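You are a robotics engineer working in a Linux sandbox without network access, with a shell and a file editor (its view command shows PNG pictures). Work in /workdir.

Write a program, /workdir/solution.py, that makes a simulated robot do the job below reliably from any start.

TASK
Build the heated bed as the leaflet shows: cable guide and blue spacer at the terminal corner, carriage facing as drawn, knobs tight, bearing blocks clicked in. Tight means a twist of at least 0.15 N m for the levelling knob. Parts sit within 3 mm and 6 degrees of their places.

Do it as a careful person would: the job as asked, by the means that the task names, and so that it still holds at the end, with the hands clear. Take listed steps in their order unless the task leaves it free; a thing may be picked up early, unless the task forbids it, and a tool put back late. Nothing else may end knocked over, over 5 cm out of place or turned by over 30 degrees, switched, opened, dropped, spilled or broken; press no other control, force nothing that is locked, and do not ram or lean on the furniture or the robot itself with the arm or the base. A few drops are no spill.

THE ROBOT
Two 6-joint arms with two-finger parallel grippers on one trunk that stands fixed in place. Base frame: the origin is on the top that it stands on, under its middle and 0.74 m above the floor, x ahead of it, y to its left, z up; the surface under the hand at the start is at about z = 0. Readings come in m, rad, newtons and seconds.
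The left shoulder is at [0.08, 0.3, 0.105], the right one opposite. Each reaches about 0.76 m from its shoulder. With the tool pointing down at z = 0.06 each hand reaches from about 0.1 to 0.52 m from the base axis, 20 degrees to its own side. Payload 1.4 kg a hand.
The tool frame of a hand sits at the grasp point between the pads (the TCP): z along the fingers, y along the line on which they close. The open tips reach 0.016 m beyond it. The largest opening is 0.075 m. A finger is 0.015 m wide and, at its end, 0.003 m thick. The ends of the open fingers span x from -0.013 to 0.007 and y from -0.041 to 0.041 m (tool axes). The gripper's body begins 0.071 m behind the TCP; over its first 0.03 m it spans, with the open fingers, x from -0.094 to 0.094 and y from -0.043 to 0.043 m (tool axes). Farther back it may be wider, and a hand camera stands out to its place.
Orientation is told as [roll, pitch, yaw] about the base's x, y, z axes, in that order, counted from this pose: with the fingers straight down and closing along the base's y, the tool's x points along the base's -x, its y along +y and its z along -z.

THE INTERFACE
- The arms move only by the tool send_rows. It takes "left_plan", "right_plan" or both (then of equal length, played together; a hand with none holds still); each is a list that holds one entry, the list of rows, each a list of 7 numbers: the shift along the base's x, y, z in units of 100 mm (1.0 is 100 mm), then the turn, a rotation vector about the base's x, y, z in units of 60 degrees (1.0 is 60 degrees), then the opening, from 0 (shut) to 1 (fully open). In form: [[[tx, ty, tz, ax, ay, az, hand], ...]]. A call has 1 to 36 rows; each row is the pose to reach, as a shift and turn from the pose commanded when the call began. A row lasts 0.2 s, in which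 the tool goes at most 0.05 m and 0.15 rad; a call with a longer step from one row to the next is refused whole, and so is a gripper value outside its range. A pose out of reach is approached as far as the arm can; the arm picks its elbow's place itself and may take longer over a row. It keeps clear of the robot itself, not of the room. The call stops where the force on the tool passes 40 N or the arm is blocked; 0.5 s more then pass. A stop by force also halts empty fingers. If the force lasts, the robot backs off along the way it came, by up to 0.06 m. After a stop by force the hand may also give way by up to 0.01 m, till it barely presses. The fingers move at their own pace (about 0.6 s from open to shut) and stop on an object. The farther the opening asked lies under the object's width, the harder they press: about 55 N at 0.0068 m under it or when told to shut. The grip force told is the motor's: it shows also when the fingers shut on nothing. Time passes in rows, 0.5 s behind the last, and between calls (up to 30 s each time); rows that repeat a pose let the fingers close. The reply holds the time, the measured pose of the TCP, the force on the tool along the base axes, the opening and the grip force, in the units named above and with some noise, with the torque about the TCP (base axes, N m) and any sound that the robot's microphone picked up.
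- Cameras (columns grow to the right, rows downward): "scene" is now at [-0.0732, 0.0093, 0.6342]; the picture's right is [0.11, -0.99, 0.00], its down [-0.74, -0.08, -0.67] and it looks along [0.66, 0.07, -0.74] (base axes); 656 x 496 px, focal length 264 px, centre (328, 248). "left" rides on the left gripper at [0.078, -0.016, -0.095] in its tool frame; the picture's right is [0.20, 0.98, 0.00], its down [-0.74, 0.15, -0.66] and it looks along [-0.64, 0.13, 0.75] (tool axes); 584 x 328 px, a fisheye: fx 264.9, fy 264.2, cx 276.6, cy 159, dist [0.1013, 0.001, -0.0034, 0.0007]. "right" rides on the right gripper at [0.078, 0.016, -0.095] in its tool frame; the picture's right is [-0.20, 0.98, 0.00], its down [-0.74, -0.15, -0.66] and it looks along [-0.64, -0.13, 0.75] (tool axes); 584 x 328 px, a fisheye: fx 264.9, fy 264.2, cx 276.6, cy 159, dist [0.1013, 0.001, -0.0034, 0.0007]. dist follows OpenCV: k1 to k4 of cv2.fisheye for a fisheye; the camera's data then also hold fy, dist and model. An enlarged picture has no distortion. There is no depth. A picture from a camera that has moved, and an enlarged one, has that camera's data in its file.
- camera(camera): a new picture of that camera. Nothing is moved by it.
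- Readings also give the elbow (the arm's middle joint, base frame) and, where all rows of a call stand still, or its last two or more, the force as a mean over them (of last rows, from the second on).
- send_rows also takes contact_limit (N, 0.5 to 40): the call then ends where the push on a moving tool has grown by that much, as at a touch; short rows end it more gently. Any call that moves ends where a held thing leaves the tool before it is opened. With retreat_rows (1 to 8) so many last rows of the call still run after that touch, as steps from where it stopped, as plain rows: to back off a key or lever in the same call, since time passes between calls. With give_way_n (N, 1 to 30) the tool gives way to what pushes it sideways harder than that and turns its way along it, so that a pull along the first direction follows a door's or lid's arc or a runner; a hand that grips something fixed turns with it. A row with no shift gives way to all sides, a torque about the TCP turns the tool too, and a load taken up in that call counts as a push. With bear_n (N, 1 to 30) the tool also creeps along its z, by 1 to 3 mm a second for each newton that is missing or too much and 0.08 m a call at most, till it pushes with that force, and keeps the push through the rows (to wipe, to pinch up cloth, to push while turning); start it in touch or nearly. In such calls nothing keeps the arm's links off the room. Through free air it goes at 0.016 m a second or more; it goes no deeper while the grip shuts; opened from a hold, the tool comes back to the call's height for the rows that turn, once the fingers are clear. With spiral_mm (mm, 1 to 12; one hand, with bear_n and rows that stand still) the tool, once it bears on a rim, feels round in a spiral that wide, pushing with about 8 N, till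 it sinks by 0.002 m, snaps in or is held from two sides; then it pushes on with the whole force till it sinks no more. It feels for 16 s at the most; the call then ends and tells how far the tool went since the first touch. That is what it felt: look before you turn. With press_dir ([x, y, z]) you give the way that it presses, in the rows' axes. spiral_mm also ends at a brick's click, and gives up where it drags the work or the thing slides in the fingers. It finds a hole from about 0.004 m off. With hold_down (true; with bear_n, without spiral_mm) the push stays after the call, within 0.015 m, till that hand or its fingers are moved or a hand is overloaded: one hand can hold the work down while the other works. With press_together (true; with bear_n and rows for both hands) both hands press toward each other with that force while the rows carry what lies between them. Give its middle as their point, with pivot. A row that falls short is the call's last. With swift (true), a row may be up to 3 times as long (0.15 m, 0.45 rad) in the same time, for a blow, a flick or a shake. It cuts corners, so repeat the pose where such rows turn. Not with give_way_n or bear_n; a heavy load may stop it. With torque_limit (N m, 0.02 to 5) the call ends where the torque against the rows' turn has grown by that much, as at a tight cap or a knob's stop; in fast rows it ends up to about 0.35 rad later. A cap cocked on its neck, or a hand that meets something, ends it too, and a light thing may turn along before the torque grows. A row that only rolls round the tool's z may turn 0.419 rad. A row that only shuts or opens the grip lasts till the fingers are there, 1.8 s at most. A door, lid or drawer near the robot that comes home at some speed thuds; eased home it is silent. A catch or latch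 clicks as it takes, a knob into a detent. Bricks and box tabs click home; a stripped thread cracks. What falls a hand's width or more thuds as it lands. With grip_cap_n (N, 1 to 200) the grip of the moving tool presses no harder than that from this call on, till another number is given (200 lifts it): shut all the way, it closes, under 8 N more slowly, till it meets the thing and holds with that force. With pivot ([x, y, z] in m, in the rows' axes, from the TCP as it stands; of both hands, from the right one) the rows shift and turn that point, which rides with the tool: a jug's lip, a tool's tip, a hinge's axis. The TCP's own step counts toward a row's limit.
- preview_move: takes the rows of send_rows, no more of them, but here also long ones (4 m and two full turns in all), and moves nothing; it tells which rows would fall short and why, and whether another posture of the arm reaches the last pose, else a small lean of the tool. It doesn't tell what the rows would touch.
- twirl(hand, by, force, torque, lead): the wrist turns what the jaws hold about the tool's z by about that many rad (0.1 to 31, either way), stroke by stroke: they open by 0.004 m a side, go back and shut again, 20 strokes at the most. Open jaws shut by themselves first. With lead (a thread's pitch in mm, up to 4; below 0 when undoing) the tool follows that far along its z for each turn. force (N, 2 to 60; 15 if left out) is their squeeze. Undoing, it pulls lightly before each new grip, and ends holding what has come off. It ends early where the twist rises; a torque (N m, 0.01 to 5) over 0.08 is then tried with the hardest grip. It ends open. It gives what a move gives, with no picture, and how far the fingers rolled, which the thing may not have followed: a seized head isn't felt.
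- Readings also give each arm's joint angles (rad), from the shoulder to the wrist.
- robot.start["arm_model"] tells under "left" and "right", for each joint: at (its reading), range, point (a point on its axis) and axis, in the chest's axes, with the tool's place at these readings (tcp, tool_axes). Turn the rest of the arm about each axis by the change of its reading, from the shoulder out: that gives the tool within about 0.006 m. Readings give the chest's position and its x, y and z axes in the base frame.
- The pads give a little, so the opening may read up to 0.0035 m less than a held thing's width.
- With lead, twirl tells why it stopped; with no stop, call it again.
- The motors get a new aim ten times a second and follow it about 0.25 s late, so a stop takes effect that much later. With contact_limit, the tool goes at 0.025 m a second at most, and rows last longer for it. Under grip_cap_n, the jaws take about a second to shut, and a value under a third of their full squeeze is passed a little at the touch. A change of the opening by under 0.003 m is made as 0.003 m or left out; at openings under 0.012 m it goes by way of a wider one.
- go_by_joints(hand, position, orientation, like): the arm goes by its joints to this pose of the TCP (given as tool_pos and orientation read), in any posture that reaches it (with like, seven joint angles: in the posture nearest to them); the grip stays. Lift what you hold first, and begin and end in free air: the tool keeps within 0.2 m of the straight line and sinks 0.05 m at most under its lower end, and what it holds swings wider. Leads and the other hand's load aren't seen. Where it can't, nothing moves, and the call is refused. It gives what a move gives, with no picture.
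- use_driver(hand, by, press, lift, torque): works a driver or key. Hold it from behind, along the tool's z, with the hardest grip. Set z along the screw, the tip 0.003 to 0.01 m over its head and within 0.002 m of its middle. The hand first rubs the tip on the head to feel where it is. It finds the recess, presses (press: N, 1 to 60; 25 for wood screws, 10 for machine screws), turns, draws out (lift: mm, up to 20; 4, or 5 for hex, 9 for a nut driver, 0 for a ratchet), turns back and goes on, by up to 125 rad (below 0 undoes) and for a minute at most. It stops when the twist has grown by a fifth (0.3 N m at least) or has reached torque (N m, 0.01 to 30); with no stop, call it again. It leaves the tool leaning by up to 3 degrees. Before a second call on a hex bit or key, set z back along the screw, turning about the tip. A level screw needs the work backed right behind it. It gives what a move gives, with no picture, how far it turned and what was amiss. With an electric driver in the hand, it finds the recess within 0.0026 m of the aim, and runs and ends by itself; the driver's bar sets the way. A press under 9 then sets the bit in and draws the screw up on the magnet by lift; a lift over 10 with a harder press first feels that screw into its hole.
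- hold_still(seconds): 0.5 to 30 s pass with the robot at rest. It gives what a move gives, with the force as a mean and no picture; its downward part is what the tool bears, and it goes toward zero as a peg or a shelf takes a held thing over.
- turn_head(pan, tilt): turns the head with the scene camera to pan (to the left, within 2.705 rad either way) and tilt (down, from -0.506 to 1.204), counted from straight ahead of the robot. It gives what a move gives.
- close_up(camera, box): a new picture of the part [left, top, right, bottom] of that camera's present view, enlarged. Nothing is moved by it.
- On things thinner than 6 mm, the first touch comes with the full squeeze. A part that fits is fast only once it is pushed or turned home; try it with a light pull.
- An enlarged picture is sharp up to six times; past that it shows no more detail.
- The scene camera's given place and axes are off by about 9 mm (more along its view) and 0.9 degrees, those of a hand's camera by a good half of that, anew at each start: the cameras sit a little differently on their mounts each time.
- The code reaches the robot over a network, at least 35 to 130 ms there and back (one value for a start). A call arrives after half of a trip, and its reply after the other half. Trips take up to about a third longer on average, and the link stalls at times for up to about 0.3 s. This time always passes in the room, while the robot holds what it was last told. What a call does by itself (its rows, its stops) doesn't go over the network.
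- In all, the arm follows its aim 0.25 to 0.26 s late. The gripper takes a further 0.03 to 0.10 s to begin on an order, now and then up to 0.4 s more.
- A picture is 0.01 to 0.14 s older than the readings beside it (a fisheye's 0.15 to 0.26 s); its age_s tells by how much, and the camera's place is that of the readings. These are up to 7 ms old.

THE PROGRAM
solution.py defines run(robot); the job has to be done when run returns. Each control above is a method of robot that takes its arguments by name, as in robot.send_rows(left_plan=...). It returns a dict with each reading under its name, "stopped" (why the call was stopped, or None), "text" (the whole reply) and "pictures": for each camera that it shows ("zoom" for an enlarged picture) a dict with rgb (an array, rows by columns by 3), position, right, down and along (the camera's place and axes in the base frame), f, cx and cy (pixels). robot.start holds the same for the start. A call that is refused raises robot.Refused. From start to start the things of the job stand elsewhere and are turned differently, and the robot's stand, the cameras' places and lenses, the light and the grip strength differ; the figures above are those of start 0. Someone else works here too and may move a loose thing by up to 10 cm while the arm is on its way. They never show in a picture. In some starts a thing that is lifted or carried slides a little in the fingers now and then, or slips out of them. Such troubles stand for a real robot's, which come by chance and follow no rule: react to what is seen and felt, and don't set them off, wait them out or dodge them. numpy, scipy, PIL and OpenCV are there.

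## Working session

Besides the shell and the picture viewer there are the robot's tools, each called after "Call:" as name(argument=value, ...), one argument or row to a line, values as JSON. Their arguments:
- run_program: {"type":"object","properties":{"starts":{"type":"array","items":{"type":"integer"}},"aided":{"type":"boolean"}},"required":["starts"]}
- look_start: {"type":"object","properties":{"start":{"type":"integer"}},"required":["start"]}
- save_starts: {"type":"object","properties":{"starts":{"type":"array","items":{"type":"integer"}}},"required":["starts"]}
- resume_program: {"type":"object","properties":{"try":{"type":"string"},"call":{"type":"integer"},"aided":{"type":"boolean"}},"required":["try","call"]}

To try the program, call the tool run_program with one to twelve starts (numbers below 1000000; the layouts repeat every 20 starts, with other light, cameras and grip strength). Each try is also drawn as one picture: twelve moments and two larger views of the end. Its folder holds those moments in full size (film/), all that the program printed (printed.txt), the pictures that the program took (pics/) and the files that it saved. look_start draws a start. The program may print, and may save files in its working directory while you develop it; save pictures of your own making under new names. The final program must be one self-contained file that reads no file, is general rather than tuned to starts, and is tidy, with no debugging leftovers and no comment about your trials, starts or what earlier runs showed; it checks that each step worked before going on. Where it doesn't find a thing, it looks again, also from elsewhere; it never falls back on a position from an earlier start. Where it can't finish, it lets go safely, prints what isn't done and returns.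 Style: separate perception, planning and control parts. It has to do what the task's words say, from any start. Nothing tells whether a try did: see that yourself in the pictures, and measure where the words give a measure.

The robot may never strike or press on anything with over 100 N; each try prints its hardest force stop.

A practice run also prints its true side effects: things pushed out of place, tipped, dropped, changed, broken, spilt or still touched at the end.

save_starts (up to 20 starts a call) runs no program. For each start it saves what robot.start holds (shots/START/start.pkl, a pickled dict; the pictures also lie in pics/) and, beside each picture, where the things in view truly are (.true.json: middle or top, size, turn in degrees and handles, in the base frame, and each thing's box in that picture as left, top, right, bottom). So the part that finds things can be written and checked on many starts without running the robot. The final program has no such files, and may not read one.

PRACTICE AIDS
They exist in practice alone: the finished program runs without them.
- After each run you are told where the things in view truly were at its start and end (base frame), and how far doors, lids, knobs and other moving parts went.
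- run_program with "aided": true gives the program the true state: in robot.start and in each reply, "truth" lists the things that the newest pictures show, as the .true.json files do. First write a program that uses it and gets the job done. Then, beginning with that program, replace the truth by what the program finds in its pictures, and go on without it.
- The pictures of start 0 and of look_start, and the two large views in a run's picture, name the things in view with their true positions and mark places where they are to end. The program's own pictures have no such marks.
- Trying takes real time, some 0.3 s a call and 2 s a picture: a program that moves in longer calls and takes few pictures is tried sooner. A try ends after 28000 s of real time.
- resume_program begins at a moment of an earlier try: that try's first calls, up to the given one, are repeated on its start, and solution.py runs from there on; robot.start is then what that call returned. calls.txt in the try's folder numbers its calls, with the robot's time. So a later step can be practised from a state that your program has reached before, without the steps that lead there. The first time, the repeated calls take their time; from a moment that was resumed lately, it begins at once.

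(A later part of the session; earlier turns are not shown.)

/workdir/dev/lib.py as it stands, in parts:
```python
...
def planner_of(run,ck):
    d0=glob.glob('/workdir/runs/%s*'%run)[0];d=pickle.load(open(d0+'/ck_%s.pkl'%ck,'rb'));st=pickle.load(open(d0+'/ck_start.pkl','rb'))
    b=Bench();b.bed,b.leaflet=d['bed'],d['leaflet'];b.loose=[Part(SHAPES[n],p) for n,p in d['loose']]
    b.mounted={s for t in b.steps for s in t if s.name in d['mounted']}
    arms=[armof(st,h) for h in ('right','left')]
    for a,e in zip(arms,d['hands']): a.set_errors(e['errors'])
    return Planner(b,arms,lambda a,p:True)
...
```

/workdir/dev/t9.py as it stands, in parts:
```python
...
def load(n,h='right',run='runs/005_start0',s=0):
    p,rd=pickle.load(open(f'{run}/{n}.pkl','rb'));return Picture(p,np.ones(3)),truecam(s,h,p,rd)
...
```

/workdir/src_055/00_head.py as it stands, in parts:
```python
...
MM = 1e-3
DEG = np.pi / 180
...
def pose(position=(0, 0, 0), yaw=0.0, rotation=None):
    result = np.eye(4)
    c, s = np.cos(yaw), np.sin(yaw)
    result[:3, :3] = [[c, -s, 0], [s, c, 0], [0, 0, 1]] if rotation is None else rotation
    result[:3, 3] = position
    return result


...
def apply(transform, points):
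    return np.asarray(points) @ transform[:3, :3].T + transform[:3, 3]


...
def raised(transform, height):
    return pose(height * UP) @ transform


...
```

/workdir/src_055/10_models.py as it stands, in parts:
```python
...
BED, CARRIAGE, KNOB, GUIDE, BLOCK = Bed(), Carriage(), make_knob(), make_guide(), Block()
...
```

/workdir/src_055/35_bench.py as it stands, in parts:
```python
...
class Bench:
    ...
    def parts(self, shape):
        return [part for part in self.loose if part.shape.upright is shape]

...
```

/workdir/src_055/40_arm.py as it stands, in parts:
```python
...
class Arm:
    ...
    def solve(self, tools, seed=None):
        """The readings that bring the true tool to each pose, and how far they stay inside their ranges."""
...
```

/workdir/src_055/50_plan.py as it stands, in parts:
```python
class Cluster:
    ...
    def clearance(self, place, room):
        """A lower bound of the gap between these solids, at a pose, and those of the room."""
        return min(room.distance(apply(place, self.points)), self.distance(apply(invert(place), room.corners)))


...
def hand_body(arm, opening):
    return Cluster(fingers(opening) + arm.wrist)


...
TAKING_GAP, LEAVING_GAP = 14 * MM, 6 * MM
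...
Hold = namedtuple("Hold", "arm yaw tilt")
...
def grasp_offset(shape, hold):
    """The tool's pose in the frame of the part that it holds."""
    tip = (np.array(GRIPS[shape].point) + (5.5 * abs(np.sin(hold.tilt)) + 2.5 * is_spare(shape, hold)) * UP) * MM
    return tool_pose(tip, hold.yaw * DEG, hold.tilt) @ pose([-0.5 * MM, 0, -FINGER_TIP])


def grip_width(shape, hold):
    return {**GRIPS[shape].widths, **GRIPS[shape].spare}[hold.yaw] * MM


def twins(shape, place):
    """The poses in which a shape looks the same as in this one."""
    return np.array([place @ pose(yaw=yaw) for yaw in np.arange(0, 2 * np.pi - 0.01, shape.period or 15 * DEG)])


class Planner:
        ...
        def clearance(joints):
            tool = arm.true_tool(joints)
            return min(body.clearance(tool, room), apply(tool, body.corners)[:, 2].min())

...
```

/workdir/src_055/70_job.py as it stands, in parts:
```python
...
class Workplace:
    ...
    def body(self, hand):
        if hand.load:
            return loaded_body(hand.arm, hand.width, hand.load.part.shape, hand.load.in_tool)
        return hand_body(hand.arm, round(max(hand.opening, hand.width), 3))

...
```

```bash
cd /workdir && grep -n "leg bearing\|TROUBLE\|CHECKPOINT bearing\|CHECKPOINT held bearing" runs/056_start209/log.txt | cut -c1-170 | head -30; n=$(grep -n "leg bearing block 3" runs/056_start209/log.txt | head -1 | cut -d: -f1); awk -v n=$n 'NR>=n && NR<=1880' runs/056_start209/log.txt | cut -c1-170 | grep -v "^  fit t[0-9]" | grep -v "fit bearing block.* 0\.[0-7]" | head -60
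```

```text
1680:leg bearing block 1 right 90 28.00 [496.5 -241.6 -0.0 | 165.0 0.0]  [396.7 86.4 25.0 | -82.2 0.0] 0.27 -0.99
1721:CHECKPOINT held bearing block 1 calls 1397 time 1476.80 real 2309
1773:CHECKPOINT bearing block 1 calls 1435 time 1506.10 real 2367
1774:leg bearing block 2 right 90 28.00 [466.2 -411.8 -0.0 | 120.0 0.0]  [349.7 81.5 25.0 | -82.3 0.0] 0.36 -0.47
1795:CHECKPOINT held bearing block 2 calls 1452 time 1524.80 real 2384
1840:CHECKPOINT bearing block 2 calls 1483 time 1551.10 real 2423
1841:leg bearing block 3 right 0 50.00 [611.1 -151.1 -0.0 | 15.0 0.0] relay [460.0 -100.0 0.0 | 30.0 0.0] -0.95 -0.43
1851:leg bearing block 3 right 35 50.00 [615.0 -148.0 -0.0 | 5.7 0.0] relay [485.0 -150.0 0.0 | -30.0 0.0] -1.80 -1.58
1870:TROUBLE install the fingers did not close on the bearing block 
1886:TROUBLE install the bearing block is not seen where it was 
1897:leg bearing block 3 right 63 50.00 [622.4 -128.0 0.0 | 0.0 0.0] relay [485.0 -150.0 0.0 | -60.0 0.0] -2.59 -1.59
1929:leg bearing block 3 right 49 50.00 [623.3 -129.8 -0.0 | -175.4 0.0] relay [485.0 -150.0 0.0 | -60.0 0.0] -3.45 -1.63
1975:TROUBLE install the fingers did not close on the bearing block 
1998:TROUBLE install the bearing block is not seen where it was 
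2019:TROUBLE install the bearing block is not seen where it was 
2038:TROUBLE install no hand can take the bearing block where it lies and bring it to its place 
2051:TROUBLE install no hand can take the bearing block where it lies and bring it to its place 
2071:TROUBLE install no hand can take the bearing block where it lies and bring it to its place 
2084:TROUBLE install no hand can take the bearing block where it lies and bring it to its place 
2097:TROUBLE install no hand can take the bearing block where it lies and bring it to its place 
2110:TROUBLE install no hand can take the bearing block where it lies and bring it to its place 
2129:TROUBLE install no hand can take the bearing block where it lies and bring it to its place 
leg bearing block 3 right 0 50.00 [611.1 -151.1 -0.0 | 15.0 0.0] relay [460.0 -100.0 0.0 | 30.0 0.0] -0.95 -0.43
   .1484 t1565.6 r n14 lag[ 0.4  0.8 -1.4  1.4  0.4  1. ] at[ 599.3 -152.8   77.6] y15.0 F[-8.3 -3.  -1.1] w45.9/0 Tz0.03   
   .1485 t1566.7 r n2 lag[ 0.1  0.7  0.8 -1.   0.4  0.6] at[ 601.6 -155.6   69.1] y15.1 F[0.2 0.3 1.3] w45.9/0 Tz-0.02   
  parts d573 [('be', '[616.9 -148.1 -0.0 | 0.0 0.0]')]
leg bearing block 3 right 35 50.00 [615.0 -148.0 -0.0 | 5.7 0.0] relay [485.0 -150.0 0.0 | -30.0 0.0] -1.80 -1.58
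   .1489 t1578.1 r n4 lag[-0.2  1.  -1.1  1.3 -0.5  0.2] at[ 608.1 -154.8   85.9] y40.9 F[ 0.2  0.6 -0.7] w53.0/0 Tz-0.04   
   .1490 t1579.2 r n2 lag[-0.1  0.8  0.5 -0.8  0.3  0.4] at[ 607.3 -156.9   70.3] y40.7 F[-0.1  0.3  1.8] w53.0/0 Tz0.02   
  parts d580 [('be', '[616.4 -147.0 -0.0 | 0.0 0.0]')]
   .1494 t1580.9 r n1 lag[ 0.4  0.7  0.6 -0.9  0.2  0.8] at[ 605.7 -157.8   51.7] y40.4 F[ 3.1 -0.1  1.2] w53.0/0 Tz0.04   
   .1495 t1581.8 r n1 lag[ 0.2  1.1 -0.  -0.3 -0.7  0.8] at[ 604.8 -155.3   45.1] y40.6 F[ 0.3 -0.1  1.5] w53.0/0 Tz0.01   
   .1496 t1582.6 r n1 lag[-0.1  0.6  0.7 -0.9 -0.3  0.4] at[ 605.9 -155.6   36.8] y40.8 F[-3.9  0.3  0.7] w53.0/0 Tz-0.10   
   .1497 t1583.4 r n1 lag[-0.2  0.6  0.8 -0.9  0.2  1. ] at[ 606.6 -156.6   31.4] y40.5 F[-0.4  0.2  1.4] w53.0/0 Tz0.07   
   .1498 t1584.2 r n1 lag[-0.1 -0.9  0.9 -0.6 -0.4  1. ] at[ 606.9 -156.3   31.7] y40.6 F[ 2.1  0.8 -0.6] w53.0/0 Tz-0.03   
   .1499 t1585.0 r n1 lag[ 0.3 -0.8  0.6  0.4  0.1  0.8] at[ 605.  -157.4   29.4] y40.2 F[ 4.2 -0.5  0.5] w53.0/0 Tz0.05   
   .1500 t1585.9 r n1 lag[ 0.2  0.7 -0.4  0.1 -0.7  0.3] at[ 604.7 -156.6   28.9] y40.5 F[-8.  -1.1 -0.8] w53.0/0 Tz-0.08   
   .1503 t1588.4 r n1 lag[ 0.1  0.7 -0.   0.1 -0.5  0.4] at[ 605.5 -154.9   30.8] y40.8 F[-3.1 -1.3 -0.3] w0.0/28 Tz-0.01 {'grip_cap_n': 40}  
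TROUBLE install the fingers did not close on the bearing block 
CHECKPOINT trouble 1503 calls 1503 time 1588.40 real 2462
   .1504 t1589.2 r n1 lag[ 0.1 -0.1  0.  -0.3 -0.1  0.6] at[ 605.6 -154.8   31.1] y40.9 F[-5.6  0.  -1.4] w0.0/28 Tz-0.01   
   .1505 t1590.2 r n1 lag[ 0.2 -0.  -0.1 -0.   0.1  0.6] at[ 605.1 -154.5   31. ] y41.0 F[-2.8 -1.  -1. ] w5.9/0 Tz0.01   
   .1506 t1591.3 r n2 lag[ 0.1 -1.3 -0.6  0.6 -0.   0.6] at[ 605.5 -154.1   68.6] y41.0 F[ 4.3  1.1 -1.4] w5.9/0 Tz0.02   
  parts d588 [('be', '[626.7 -124.3 -0.0 | 0.0 0.0]')]
   .1509 t1601.9 r n9 lag[ 0.1  0.6 -0.8  1.1  0.3  0.9] at[ 484.5 -167.1   77.7] y17.4 F[-4.1 -1.4 -1.5] w5.9/0 Tz-0.01   
  parts d589 []
```

```bash
cd /workdir && ls runs/056_start209 | grep -E "d66[0-3]|d5[0-9][0-9]" | tr '\n' ' ' | cut -c1-600; cat dev/mont.py
```

```text
d500_bearing_block.jpg d501_bearing_block.jpg d502_bearing_block.jpg d503_bearing_block.jpg d504_bearing_block.jpg d505_bearing_block.jpg d506_bearing_block.jpg d507_bearing_block.jpg d508_bearing_block.jpg d509_bearing_block.jpg d510_bearing_block.jpg d511_bearing_block.jpg d512_bearing_block.jpg d513_t5_bearing_block.jpg d514_t5_bearing_block.jpg d515_t5_bearing_block.jpg d516_t5_bearing_block.jpg d517_t6_bearing_block.jpg d518_t6_bearing_block.jpg d519_t6_bearing_block.jpg d520_t6_bearing_block.jpg d521_t7_bearing_block.jpg d522_t7_bearing_block.jpg d523_t7_bearing_block.jpg d524_t7_bearing
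import sys,numpy as np
from PIL import Image
def mont(ims,cols,size=None,out='/workdir/pics/m.png'):
    ims=[Image.open(i).convert('RGB') if isinstance(i,str) else Image.fromarray(i) for i in ims]
    if size: ims=[i.resize((size,int(i.size[1]*size/i.size[0])),Image.LANCZOS) for i in ims]
    w=max(i.size[0] for i in ims);h=max(i.size[1] for i in ims)
    W=Image.new('RGB',(w*cols,h*((len(ims)+cols-1)//cols)))
    for k,i in enumerate(ims): W.paste(i,(k%cols*w,k//cols*h))
    W.save(out)
if __name__=='__main__': mont(sys.argv[3:],int(sys.argv[1]),int(sys.argv[2]))
```

```bash
cd /workdir && ls runs/056_start209/d58[5-8]* runs/056_start209/d66[23]* && python3 dev/mont.py 3 500 runs/056_start209/d586* runs/056_start209/d587* runs/056_start209/d662* && grep -n "BLOCK" src/10_models.py src/35_bench.py && sed -n '/^def fingers/,/^WRIST/p' src/10_models.py
```

```text
runs/056_start209/d585_bearing_block.jpg
runs/056_start209/d586_bearing_block.jpg
runs/056_start209/d587_bearing_block.jpg
runs/056_start209/d588_parts.jpg
runs/056_start209/d662_bearing_block.jpg
runs/056_start209/d663_parts.jpg
src/10_models.py:220:BED, CARRIAGE, KNOB, GUIDE, BLOCK = Bed(), Carriage(), make_knob(), make_guide(), Block()
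src/10_models.py:222:SMALL_SHAPES = (KNOB, BLOCK, GUIDE, TALL_SPACER, SHORT_SPACER)
src/10_models.py:225:                 Tipped(BLOCK, 0, 90), Tipped(BLOCK, 90, 90), Tipped(BLOCK, 0, 180),
src/35_bench.py:29:            [Slot(f"bearing block {k + 1}", BLOCK, pose(POCKETS[k] + deck * UP), POCKET_DEPTH) for k in range(3)]]
def fingers(width):
    """The solids of the fingers and their slides in the tool's frame, for an opening."""
    sides = [pose([0, side * width / 2, 0], rotation=np.diag([1, side, 1])) for side in (-1, 1)]
    return [solid.moved(side) for side in sides for solid in FINGER]


# An arm's turret and the camera's mast.  Close to them, the robot's own guard has the last word.
TURRET = [cylinder(48, 40, 200, sides=12), cylinder(40, 0, 40, sides=12), box(-37, 37, -101, 101, 0, 6)]
MAST = [cylinder(52, 0, 60, sides=12), box(-100, 42, -42, 42, 0, 600)]
```

View /workdir/pics/m.png

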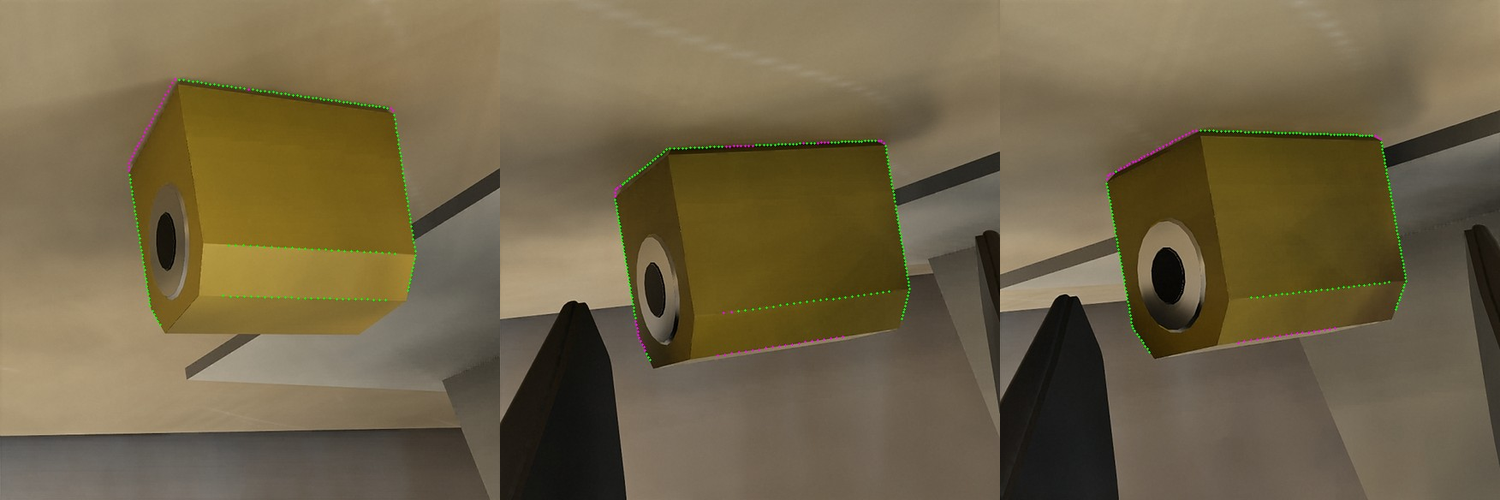

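```bash
cd /workdir && ls runs/056_start209/*.pkl | tr '\n' ' ' | cut -c1-900; echo; cat dev/lib.py; cat dev/t16.py; sed -n '/def checkpoint/,/^def verdict/p' dev/dbg.py; sed -n '/^FINGER/,/^def fingers/p' src/10_models.py
```

```text
runs/056_start209/ck_bearing_block_1.pkl runs/056_start209/ck_bearing_block_2.pkl runs/056_start209/ck_blue_spacer.pkl runs/056_start209/ck_cable_guide.pkl runs/056_start209/ck_carriage.pkl runs/056_start209/ck_end.pkl runs/056_start209/ck_held_bearing_block_1.pkl runs/056_start209/ck_held_bearing_block_2.pkl runs/056_start209/ck_held_blue_spacer.pkl runs/056_start209/ck_held_cable_guide.pkl runs/056_start209/ck_held_carriage.pkl runs/056_start209/ck_held_knob_1.pkl runs/056_start209/ck_held_knob_2.pkl runs/056_start209/ck_held_knob_3.pkl runs/056_start209/ck_held_knob_4.pkl runs/056_start209/ck_held_orange_spacer_1.pkl runs/056_start209/ck_held_orange_spacer_2.pkl runs/056_start209/ck_held_orange_spacer_3.pkl runs/056_start209/ck_knob_1.pkl runs/056_start209/ck_knob_2.pkl runs/056_start209/ck_knob_3.pkl runs/056_start209/ck_knob_4.pkl runs/056_start209/ck_orange_spacer_1.pkl runs/056_st

import sys,glob,pickle,json,time
sys.path.insert(0,'/workdir/dev')
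from mont import mont
for _f in sorted(glob.glob('/workdir/src/*.py')): exec(compile(open(_f).read(),_f,'exec'))
np.set_printoptions(precision=2,suppress=True,linewidth=170)
def startof(s): return pickle.load(open(f'/workdir/shots/{s}/start.pkl','rb'))
def truthof(s): return json.load(open(f'/workdir/shots/{s}/pics/000_scene.true.json'))['things']
def readtool(rd,h): return pose(rd[h+'_tool_pos'],rotation=Rotation.from_euler('xyz',rd[h+'_orientation']).as_matrix()@FINGERS_DOWN)
def armof(st,h): return Arm(st['arm_model'][h],np.array(st['chest position']),invert(readtool(st,h))@camera_pose(st['pictures'][h]))
def overlay(pic,T,outline,blockers=(),reach=3,im=None):
    im=pic.rgb.clip(0,255).astype('u1').copy() if im is None else im
    m=match_edges(pic,T,outline,list(blockers),reach)
    for r in m:
        u=pic.pixels(apply(T,r[:3]));e=abs((u-r[3:5])@r[5:7])
        cv2.circle(im,tuple(u.round().astype(int)),1,(0,255,0) if r[7]>0 and e<1.2 else (255,0,255),-1)
    return im

for _k, _s in enumerate(TIPPED_SHAPES): _s.name = "t%d %s" % (_k, _s.upright.name)
SHAPES={s.name:s for s in (BED,CARRIAGE)+SMALL_SHAPES+TIPPED_SHAPES}
def pstr(T): return "[%.1f %.1f %.1f | %.1f %.1f]" % (*(T[:3, 3] / MM), yaw_of(T) / DEG, lean_of(T) / DEG)
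def fits_of(run,shape=None,tags=None):
    """recorded fits of a run, ready to be replayed"""
    from PIL import Image
    d=glob.glob('/workdir/runs/%s*'%run)[0];index=[(j,json.load(open(j))) for j in sorted(glob.glob(d+'/pics/*zoom.json'))]
    keys=np.array([[m['f'],m['cx'],m['cy'],*m['position']] for j,m in index]);f=open(d+'/fits.pkl','rb')
    while True:
        try: r=pickle.load(f)
        except EOFError: return
        if shape and r['shape']!=shape or tags and r['tag'] not in tags: continue
        ks=[np.argmin(abs(keys-p).sum(1)) for p in r['pics']]
        r['pictures']=[Picture(dict(index[k][1],rgb=np.array(Image.open(index[k][0][:-4]+'png').convert('RGB'))),r['gains']) for k in ks]
        r['blockers']=[Solid(c) for c in r['blockers']];r['shape']=SHAPES[r['shape']]
        yield r
def refit(r,**kw):
    r=dict(r,**kw);return fit_pose(r['pictures'],r['guess'],r['shape'].outline,r['blockers'],r['leeway'],r['reaches'])
def rawof(run,tag):
    """the raw zoom picture (balanced) behind a debug picture"""
    from PIL import Image
    d=glob.glob('/workdir/runs/%s*'%run)[0];a=np.array(Image.open(glob.glob(d+'/d%03d_*'%tag)[0])).astype('f4')
    best=None
    for j in sorted(glob.glob(d+'/pics/*zoom.png')):
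        im=Image.open(j)
        if im.size!=a.shape[1::-1]: continue
        b=np.array(im.convert('RGB')).astype('f4');g=a.mean((0,1))/b.mean((0,1));e=abs(a[::4,::4]-b[::4,::4]*g).mean()
        if best is None or e<best[0]: best=(e,j,g,b)
        if e<1.5: break
    return Picture(dict(json.load(open(best[1][:-3]+'json')),rgb=best[3]),best[2])
def planner_of(run,ck):
    d0=glob.glob('/workdir/runs/%s*'%run)[0];d=pickle.load(open(d0+'/ck_%s.pkl'%ck,'rb'));st=pickle.load(open(d0+'/ck_start.pkl','rb'))
    b=Bench();b.bed,b.leaflet=d['bed'],d['leaflet'];b.loose=[Part(SHAPES[n],p) for n,p in d['loose']]
    b.mounted={s for t in b.steps for s in t if s.name in d['mounted']}
    arms=[armof(st,h) for h in ('right','left')]
    for a,e in zip(arms,d['hands']): a.set_errors(e['errors'])
    return Planner(b,arms,lambda a,p:True)
def sstr(P,s): return '%s y%d t%d m%.2f'%('RL'[P.arms.index(s.hold.arm)],s.hold.yaw,round(s.hold.tilt/DEG),s.merit)
from t14 import *
NAME['bed carriage']=CARRIAGE
def benchof(s):
    T=truthof(s);b=Bench()
    for t in T:
        if t['name']=='heated bed': b.bed=tp(t)
        elif t['name']=='leaflet': b.leaflet=tp(t)@pose(yaw=90*DEG)@pose([-.0965,0,0])
        else: b.loose.append(Part(NAME[t['name']],tp(t)@pose([0,-.0085*(t['name']=='cable guide'),0])))
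    return b
if __name__=='__main__':
  for s in map(int,sys.argv[1:]):
    st=startof(s);b=benchof(s);arms=[armof(st,h) for h in('right','left')];P=Planner(b,arms,lambda a,j:True);out=[];t0=time.time()
    for step in b.steps:
        for slot in sorted(step,key=lambda sl:-(b.bed@sl.seat)[1,3]):
            for k in range(4):
                if not b.parts(slot.shape): out.append('none');break
                try: leg=P.leg(b.parts(slot.shape),slot)
                except Trouble as e: out.append('!!'+str(e));break
                A=leg.take.hold.arm
                o='%s%s:%s%.0f'%('' if leg.slot else '>',slot.name[:2],'RL'[arms.index(A)],leg.take.hold.tilt/DEG)
                if min(leg.take.merit,leg.leave.merit)<-.8: o+='(%.1f,%.1f)'%(leg.take.merit,leg.leave.merit)
                if is_spare(slot.shape,leg.take.hold): o+='s'
                out.append(o)
                q=A.solve([raised(leg.take.tool,.02),raised(leg.leave.tool,(slot.entry if leg.slot else 0)+.012)])[0]
                try: path=P.route(A,q[0],q[1],loaded_body(A,.02,slot.shape,invert(grasp_offset(slot.shape,leg.take.hold))),leg.part)
                except Trouble as e: out[-1]+='!!route'
                if leg.slot: b.loose.remove(leg.part);b.mounted.add(slot);break
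                leg.part.pose=leg.leave.place
    print(s,'%.0fs'%(time.time()-t0),*out,flush=True)
def checkpoint(job, name):
    """state as plain data, for resume_program"""
    d = dict(calls=_N[1], time=max(h.reply.get("time", 0) for h in job.hands), bed=job.bench.bed, leaflet=job.bench.leaflet, head=(job.head.error, job.head.gains),
             loose=[(p.shape.name, p.pose) for p in job.bench.loose], mounted=[s.name for s in job.bench.mounted], done=list(_DONE), upset=job.upset, pressed=[s.name for s in job.bench.mounted if s.pressed_home],
             hands=[dict(errors=h.arm.errors, aim=h.aim, sag=h.sag, joints=h.joints, opening=h.opening, parked=h.parked, width=h.width, load=_pack(h.load, job)) for h in job.hands])
    if not _SAVED:
        _SAVED.append(1)
        pickle.dump(job.robot.start, open("ck_start.pkl", "wb"))
    pickle.dump(d, open("ck_%s.pkl" % name.replace(" ", "_"), "wb"))
    log("CHECKPOINT", name, "calls", _N[1], "time", d["time"], "real %.0f" % (time.time() - _T0))


def restore(robot, start, d):
    reply = robot.start
    robot.start = start
    _N[1] = d["calls"]
    job = Job(robot)
    job.bench.bed, job.bench.leaflet = d["bed"], d["leaflet"]
    job.head.error, job.head.gains = d["head"]
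    job.bench.loose += [Part(_SHAPES[n], p) for n, p in d["loose"]]
    job.bench.mounted |= {slot_named(job, n) for n in d["mounted"]}
    _DONE.extend(d.get("done", d["mounted"]))
    for n in d.get("pressed", []):
        slot_named(job, n).pressed_home = True
    job.resumed, job.upset = 1, d.get("upset", False)
    reply = robot.hold_still(seconds=0.5)
    for h, e in zip(job.hands, d["hands"]):
        h.arm.set_errors(e["errors"])
        h.opening, h.parked, h.load, h.joints = e["opening"], e["parked"], _unpack(e.get("load"), job), e["joints"]
        h.note(reply)
        h.aim, h.sag = e["aim"], e["sag"]
    return job


def begin(robot):
    robot = Counted(robot)
    if CK:
        return restore(robot, *CK)
    return Job(robot)


def truth_knob():
    return [(x["name"][:3], x["centre"], x["yaw"], x["tilt"]) for x in (LAST[0].get("truth") or []) if ("knob" in x["name"] or "heated" in x["name"]) and x["centre"][2] > 0.01]


_FITS = open("fits.pkl", "ab")


def keepfit(tag, hand, shape, guess, pictures, blockers, leeway, reaches):
    pickle.dump(dict(tag=tag, shape=shape.name, guess=guess, camera=hand.camera, tool=hand.tool, gains=hand.gains, leeway=leeway, reaches=reaches,
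                     blockers=[b.corners.astype("f4") for b in blockers], pics=[(p.f, *(p.middle + 0.5), *p.read_pose[:3, 3]) for p in pictures]), _FITS)
    _FITS.flush()


def verdict(job):
FINGER_TIP = 16 * MM
# Cross-sections of a finger from its tip back: z, least x, greatest x and thickness, in mm in the tool's frame.
FINGER_SECTIONS = ((16, -5, 6, 3), (0, -20, 6.5, 6), (-20, -37, 6.5, 14), (-35, -50, 6.5, 22), (-55, -90, 6.5, 28))
FINGER = [Solid(np.array([(x, y, z) for z, x0, x1, thickness in pair for x in (x0, x1) for y in (0, thickness)]) * MM)
          for pair in zip(FINGER_SECTIONS, FINGER_SECTIONS[1:])]
FINGER.append(box(-98, 12, 0, 29, -95, -52))
WRIST = [box(-98, 12, -46, 46, -100, -52), box(-80, -8, -36, 36, -220, -95)]
CAMERA_CASE = box(-20, 20, -18, 18, -32, 4)


def fingers(width):
```

```bash
cd /workdir/dev && cat > t24.py <<'EOF'
from lib import *
P=planner_of('056_start209','bearing_block_2');A=P.arms[0]
part=P.bench.parts(BLOCK)[0];part.pose=pose([.615,-.148,0],5.7*DEG)
print(A.limits/DEG, A.foot)
room=P.room(part,near=part.pose[:3,3])
for yaw in (0,90,7,21,35,-7,-21):
  for tilt in (22,28,35,42,50):
    h=Hold(A,yaw,tilt*DEG);pl=twins(BLOCK,part.pose);tools=pl@grasp_offset(BLOCK,h);j,r=A.solve(tools);j2,r2=A.solve(raised(tools,.02),j)
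    k=np.argmax(np.minimum(r,r2));body=hand_body(A,grip_width(BLOCK,h)+TAKING_GAP);bt=body.corners[body.corners[:,2]<0]
    if min(r[k],r2[k])>-.5: print(yaw,tilt,j[k]/DEG,'%.2f %.2f'%(r[k],r2[k]),'clr %.1f tab %.1f'%(body.clearance(tools[k],room)/MM,apply(tools[k],bt)[:,2].min()/MM))
EOF
python3 t24.py
```

```text
[[-148.  173.]
 [ -88.  118.]
 [   2.  175.]
 [ -88.   88.]
 [   2.  178.]
 [-118.  118.]] [ 0.06 -0.3   0.  ]
0 35 [16.85 53.56 52.53 41.76 95.94  5.83] 0.14 0.09 clr -5.9 tab 40.2
0 42 [17.3  45.97 69.52 25.44 97.29  5.42] 0.31 0.28 clr -3.0 tab 24.8
0 50 [17.81 40.55 83.85  8.59 98.82  4.7 ] 0.55 0.51 clr 0.3 tab 6.5
7 35 [15.95 53.04 53.01 41.35 91.44 -0.68] 0.14 0.10 clr -10.3 tab 42.7
7 42 [16.07 45.4  70.07 24.93 91.83 -0.75] 0.32 0.28 clr -5.8 tab 27.3
7 50 [16.22 39.93 84.48  8.01 92.27 -0.89] 0.56 0.52 clr -0.5 tab 9.0
21 35 [ 14.15  53.79  51.55  42.7   82.43 -13.69] 0.13 0.08 clr -15.2 tab 42.7
21 42 [ 13.62  46.08  68.77  26.28  80.88 -13.07] 0.30 0.27 clr -7.6 tab 27.3
21 50 [ 13.02  40.6   83.21   9.39  79.16 -12.08] 0.54 0.50 clr 1.3 tab 9.0
35 35 [ 12.47  57.22  44.78  48.77  73.87 -27.14] 0.07 0.05 clr -14.8 tab 42.7
35 42 [ 11.36  49.01  63.01  32.29  70.47 -26.  ] 0.24 0.21 clr -4.7 tab 27.3
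35 50 [ 10.1   43.39  77.62  15.68  66.66 -24.06] 0.45 0.40 clr 7.3 tab 9.0
-7 35 [ 17.72  54.67  49.75  44.4  100.34  12.42] 0.11 0.07 clr -3.0 tab 42.7
-7 42 [ 18.48  46.83  67.18  28.04 102.64  11.7 ] 0.28 0.25 clr -1.8 tab 27.3
-7 50 [ 19.35  41.3   81.64  11.29 105.23  10.46] 0.51 0.47 clr -0.5 tab 9.0
-21 35 [ 19.32  59.41  40.28  52.64 108.59  26.1 ] 0.05 0.02 clr -9.3 tab 42.7
-21 42 [ 20.62  50.7   59.46  36.03 112.66  24.99] 0.21 0.17 clr -9.9 tab 27.3
-21 50 [ 22.11  44.94  74.22  19.73 117.27  22.98] 0.39 0.35 clr -10.3 tab 9.0
```

```bash
cd /workdir && grep -n -i "leaflet" src/*.py | cut -c1-200; sed -n '/^def find_leaflet/,/^def /p' src/30_find.py; grep -n "^leaflet" runs/056_start209/log.txt; cat src/35_bench.py | sed -n 30,113p
```

```text
src/00_head.py:1:"""Builds the heated bed of the leaflet with a two-armed robot.
src/00_head.py:5:  models      shapes of the parts, the leaflet and the gripper
src/00_head.py:9:  job         the steps of the leaflet, each with its check
src/10_models.py:231:LEAFLET = Solid(np.array([(x, y, z) for x, z in ((0, 0), (193, 0), (135, 265)) for y in (-210, 210)]) * MM)
src/30_find.py:53:def leaflet_plan(x, y):
src/30_find.py:116:def find_leaflet(surfaces):
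src/30_find.py:117:    """The middle of the leaflet's lower edge, with x pointing behind it, or None."""
src/30_find.py:118:    place, share = match_plan(surfaces, leaflet_plan, 0.28, np.arange(-40, 41, 2) * DEG)
src/35_bench.py:19:    """The leaflet's steps, each a list of slots that may be filled in any order."""
src/35_bench.py:36:        self.bed = self.leaflet = None
src/35_bench.py:57:        if self.leaflet is not None:
src/35_bench.py:58:            solids.append(LEAFLET.moved(self.leaflet))
src/35_bench.py:67:        """Whether the eye sees the bench at these points, and not a drawing on the leaflet."""
src/35_bench.py:68:        if self.leaflet is None:
src/35_bench.py:70:        return on_bench(points) & ~LEAFLET.moved(self.leaflet).hides(eye, points, 6 * MM)
src/70_job.py:210:        """Notes the leaflet and the loose parts that the scene camera shows."""
src/70_job.py:214:        if self.bench.leaflet is None:
src/70_job.py:215:            self.bench.leaflet = find_leaflet(surfaces)
src/70_job.py:278:        log("leaflet", self.bench.leaflet is not None and pstr(self.bench.leaflet), self.bench.complete())  #dbg
src/70_job.py:284:    """The steps of the leaflet.  stance is the one being tried, which is blamed if there is trouble."""
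src/70_job.py:640:        """Goes through the leaflet's steps; returns the names of the parts that are not built in."""
def find_leaflet(surfaces):
    """The middle of the leaflet's lower edge, with x pointing behind it, or None."""
    place, share = match_plan(surfaces, leaflet_plan, 0.28, np.arange(-40, 41, 2) * DEG)
    return place if share > 0.4 else None


def match_blob(picture, camera, shape, blob, unknown, floor):
10:leaflet [548.0 124.0 0.0 | -6.0 0.0] True


class Bench:
    """What is known of the things on the table; mounted has the slots that hold, or may hold, their part."""

    def __init__(self):
        self.bed = self.leaflet = None
        self.steps, self.loose, self.mounted = make_slots(), [], set()

    def parts(self, shape):
        return [part for part in self.loose if part.shape.upright is shape]

    def missing(self, shape):
        """How many parts of a shape are neither mounted nor known to lie about."""
        empty = sum(slot.shape is shape and slot not in self.mounted for step in self.steps for slot in step)
        return max(0, empty - len(self.parts(shape)))

    def complete(self):
        return not any(map(self.missing, SMALL_SHAPES + (CARRIAGE,)))

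    def mounted_solids(self, bed, *without):
        return [solid for slot in self.mounted if slot not in without
                for solid in placed(slot.shape.rough, bed @ slot.seat)]

    def solids(self, *without):
        """The rough solids of everything on the table but some loose parts, or the parts in some slots."""
        solids = placed(BED.rough, self.bed) + self.mounted_solids(self.bed, *without)
        if self.leaflet is not None:
            solids.append(LEAFLET.moved(self.leaflet))
        return solids + [solid for part in self.loose if part not in without
                         for solid in placed(part.shape.rough, part.pose)]

    def beside(self, shape, place, without):
        """The solids that may hide a shape at a place: those near by, but for its own and any that run through it."""
        return [solid for solid in self.solids(without) if 0 < solid.distance(apply(place, shape.centre)) < 0.15]

    def in_sight(self, eye, points):
        """Whether the eye sees the bench at these points, and not a drawing on the leaflet."""
        if self.leaflet is None:
            return on_bench(points)
        return on_bench(points) & ~LEAFLET.moved(self.leaflet).hides(eye, points, 6 * MM)

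    def floors(self):
        """The slabs on which a dropped part may come to rest, the highest first."""
        slabs = placed(BED.rough[:2], self.bed)
        for place in ([part.pose for part in self.parts(CARRIAGE)]
                      + [self.bed @ slot.seat for slot in self.mounted if slot.shape is CARRIAGE]):
            slabs += placed(CARRIAGE.rough[:3], place)
        return sorted(slabs, key=lambda slab: -slab.centre[2])

    def floor_under(self, shape, eye, sight):
        """The height on which a part rests that is seen along a sight line, or None if no loose one can be there."""
        for slot in self.mounted:
            aside = np.cross(apply(self.bed @ slot.seat, shape.centre) - eye, unit(sight(0.0) - eye))
            if slot.shape is shape and np.linalg.norm(aside) < shape.radius:
                return None
        for slab in self.floors():
            top = slab.corners[:, 2].max()
            if slab.distance(np.r_[sight(top + shape.centre[2])[:2], slab.centre[2]]) < 0:
                return top
        return 0.0 if self.in_sight(eye, sight(shape.centre[2])[None])[0] else None

    def update(self, picture, camera, blockers):
        """Brings the list of small loose parts up to date with a picture; returns the parts that it shows."""
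        to_camera = invert(camera)
        fixed = placed(BED.raised[1:] + self.mounted_solids(np.eye(4)), to_camera @ self.bed)
        blockers = blockers + [solid for solid in fixed if solid.radius < 0.04]
        hidden = picture.cover(blockers) > 0
        shown = []
        for sighting in find_small_parts(picture, camera, blockers, self.floor_under):
            near = [part for part in self.parts(sighting.shape.upright)
                    if part not in shown and ground_gap(part.pose, sighting.pose) < 0.03]
            if not near:
                near = [Part(sighting.shape, sighting.pose)]
                self.loose += near
            shown.append(min(near, key=lambda part: ground_gap(part.pose, sighting.pose)))
            shown[-1].shape, shown[-1].pose = sighting.shape, sighting.pose
        for part in [part for part in self.loose if part not in shown and part.shape.colour]:
            hull = part.shape.hull.moved(to_camera @ part.pose)
            area = picture.cover([hull]) > 0
            if picture.shows(hull.corners).all() and area.sum() > 80 and hidden[area].mean() < 0.3:
                if part.shape.colour(picture.rgb[area]).mean() < 0.1:
                    self.loose.remove(part)
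        return shown
```

View /workdir/runs/056_start209/film.png

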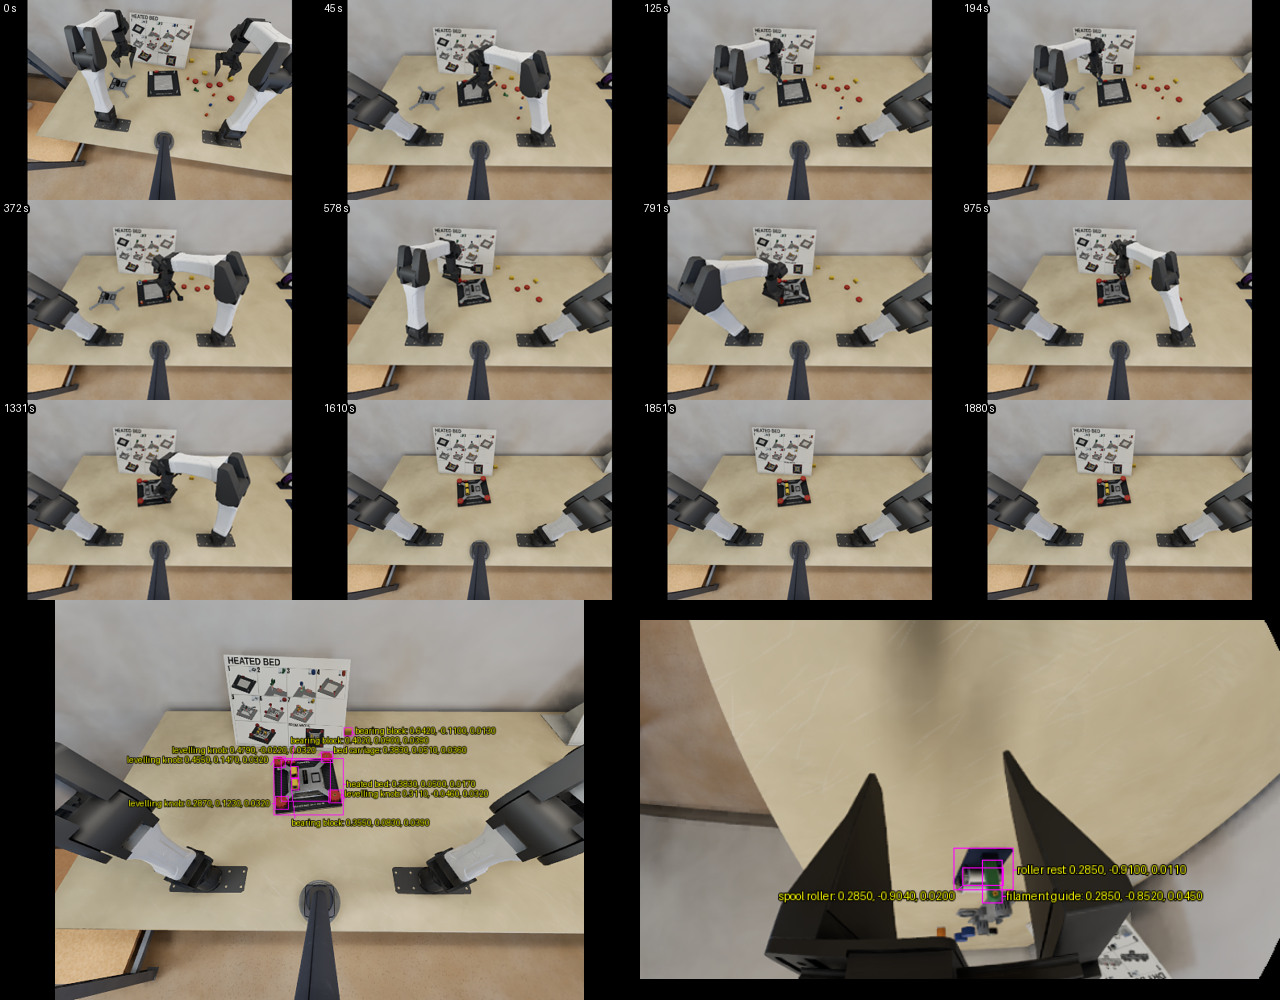

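```bash
cd /workdir && python3 -c "
import json
for t in json.load(open('shots/9/pics/000_scene.true.json'))['things']:
    if t['name'] in('leaflet','bearing block'): print({k:v for k,v in t.items() if k!='box'})
"; for d in runs/0[3-5]*start*9; do s=${d##*start}; [ $((s%20)) = 9 ] && { echo $d; grep "^leaflet\|^leg bearing.*relay" $d/log.txt | cut -c1-130; }; done; echo; grep -h "^leg " runs/04[4-9]*/log.txt runs/05[06]*/log.txt | awk '{ for(i=1;i<=NF;i++) if($i=="right"||$i=="left"){n=$2; print n,$(i+1),$(i+2); break}}' | awk '($1=="bearing"&&$2!=0&&$2!=90)||($1=="cable"&&$2!=90&&$2!=-90)||$2==180' | sort | uniq -c
```

```text
{'name': 'bearing block', 'centre': [0.621, -0.143, 0.013], 'size': [0.022, 0.032, 0.026], 'yaw': -174.0, 'tilt': 0, 'foot_top_z': [0.0, 0.026]}
{'name': 'bearing block', 'centre': [0.507, -0.236, 0.013], 'size': [0.022, 0.032, 0.026], 'yaw': 171.0, 'tilt': 0, 'foot_top_z': [0.0, 0.026]}
{'name': 'bearing block', 'centre': [0.475, -0.409, 0.013], 'size': [0.022, 0.032, 0.026], 'yaw': -65.0, 'tilt': 0, 'foot_top_z': [0.0, 0.026]}
{'name': 'leaflet', 'centre': [0.644, 0.11, 0.133], 'size': [0.42, 0.193, 0.265], 'yaw': -95.0, 'tilt': 0, 'foot_top_z': [0.0, 0.265]}
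runs/040_start109
leaflet [552.0 144.0 0.0 | -4.0 0.0] {'cable guide': 0, 'blue spacer': 0, 'orange spacer': 0, 'carriage': 0, 'knob': 0, 'bearing b
runs/043_start129
leaflet [540.0 136.0 0.0 | -6.0 0.0] True
leg bearing block 3 right 0 50.00 [608.2 -137.0 -0.0 | 15.0 0.0] relay [210.0 0.0 0.0 | 30.0 0.0] -1.61 -0.14
runs/052_start169
leaflet [556.0 120.0 0.0 | -4.0 0.0] True
leg bearing block 1 right 90 42.00 [516.8 -230.8 -0.0 | 75.0 0.0] relay [485.0 -225.0 15.6 | 163.2 77.0] 0.09 -0.05
leg bearing block 1 right 90 42.00 [513.8 -237.6 -0.0 | 170.3 0.0] relay [485.0 -225.0 15.6 | 163.2 77.0] -1.30 -0.05
runs/055_start189
leaflet [540.0 132.0 0.0 | -4.0 0.0] True
runs/056_start209
leaflet [548.0 124.0 0.0 | -6.0 0.0] True
leg bearing block 3 right 0 50.00 [611.1 -151.1 -0.0 | 15.0 0.0] relay [460.0 -100.0 0.0 | 30.0 0.0] -0.95 -0.43
leg bearing block 3 right 35 50.00 [615.0 -148.0 -0.0 | 5.7 0.0] relay [485.0 -150.0 0.0 | -30.0 0.0] -1.80 -1.58
leg bearing block 3 right 63 50.00 [622.4 -128.0 0.0 | 0.0 0.0] relay [485.0 -150.0 0.0 | -60.0 0.0] -2.59 -1.59
leg bearing block 3 right 49 50.00 [623.3 -129.8 -0.0 | -175.4 0.0] relay [485.0 -150.0 0.0 | -60.0 0.0] -3.45 -1.63

      1 bearing 180 35.00
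      1 bearing 35 50.00
      1 bearing 49 50.00
      2 bearing 63 50.00
      2 cable 0 42.00
      1 orange 180 42.00
```

```bash
cd /workdir && python3 dev/mont.py 3 500 runs/056_start209/d573* runs/056_start209/d588* runs/056_start209/d663* && sed -n '/^def leaflet_plan/,/^def /p' src/30_find.py && sed -n '/^class Block/,/^def \|^class [^B]/p' src/10_models.py
```

```text
def leaflet_plan(x, y):
    sheet = (abs(y) < 0.2) & (x > 0) & (x < 0.03)
    around = ((abs(y) < 0.25) & (x < 0) & (x > -0.03)) | ((abs(abs(y) - 0.245) < 0.025) & (abs(x) < 0.03))
    return [0 * x, sheet, around]


def match_plan(surfaces, plan, radius, yaws):
class Block(Shape):
    def __init__(self):
        section = ((10.3, 0), (11, 0.7), (11, 21), (7, 26))
        corners = [(x * side, y, z) for x, z in section for side in (-1, 1) for y in (-16, 16)]
        solids = [Solid(np.array(corners) * MM)]
        super().__init__("bearing block", solids, solids, YELLOW, np.pi)
        self.creases = np.vstack([line_edges(*np.array([(x * side, y, z) for y in (-13, 13)]) * MM, (side, 0, 1), MM)
                                  for x, z in section[-2:] for side in (-1, 1)])

    def outline(self, eye, f, reach):
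        """The silhouette, and the creases within it, which tell how the block leans."""
        inside = self.creases[self.hull.hides(eye, self.creases[:, :3], -0.5 * MM, True)]
        creases = unhidden(inside, self.solids, eye, -0.3 * MM)
        return super().outline(eye, f, reach) + [(creases, yellow_crease, 1.0)] * (reach < 13)


class Tipped(Shape):
```

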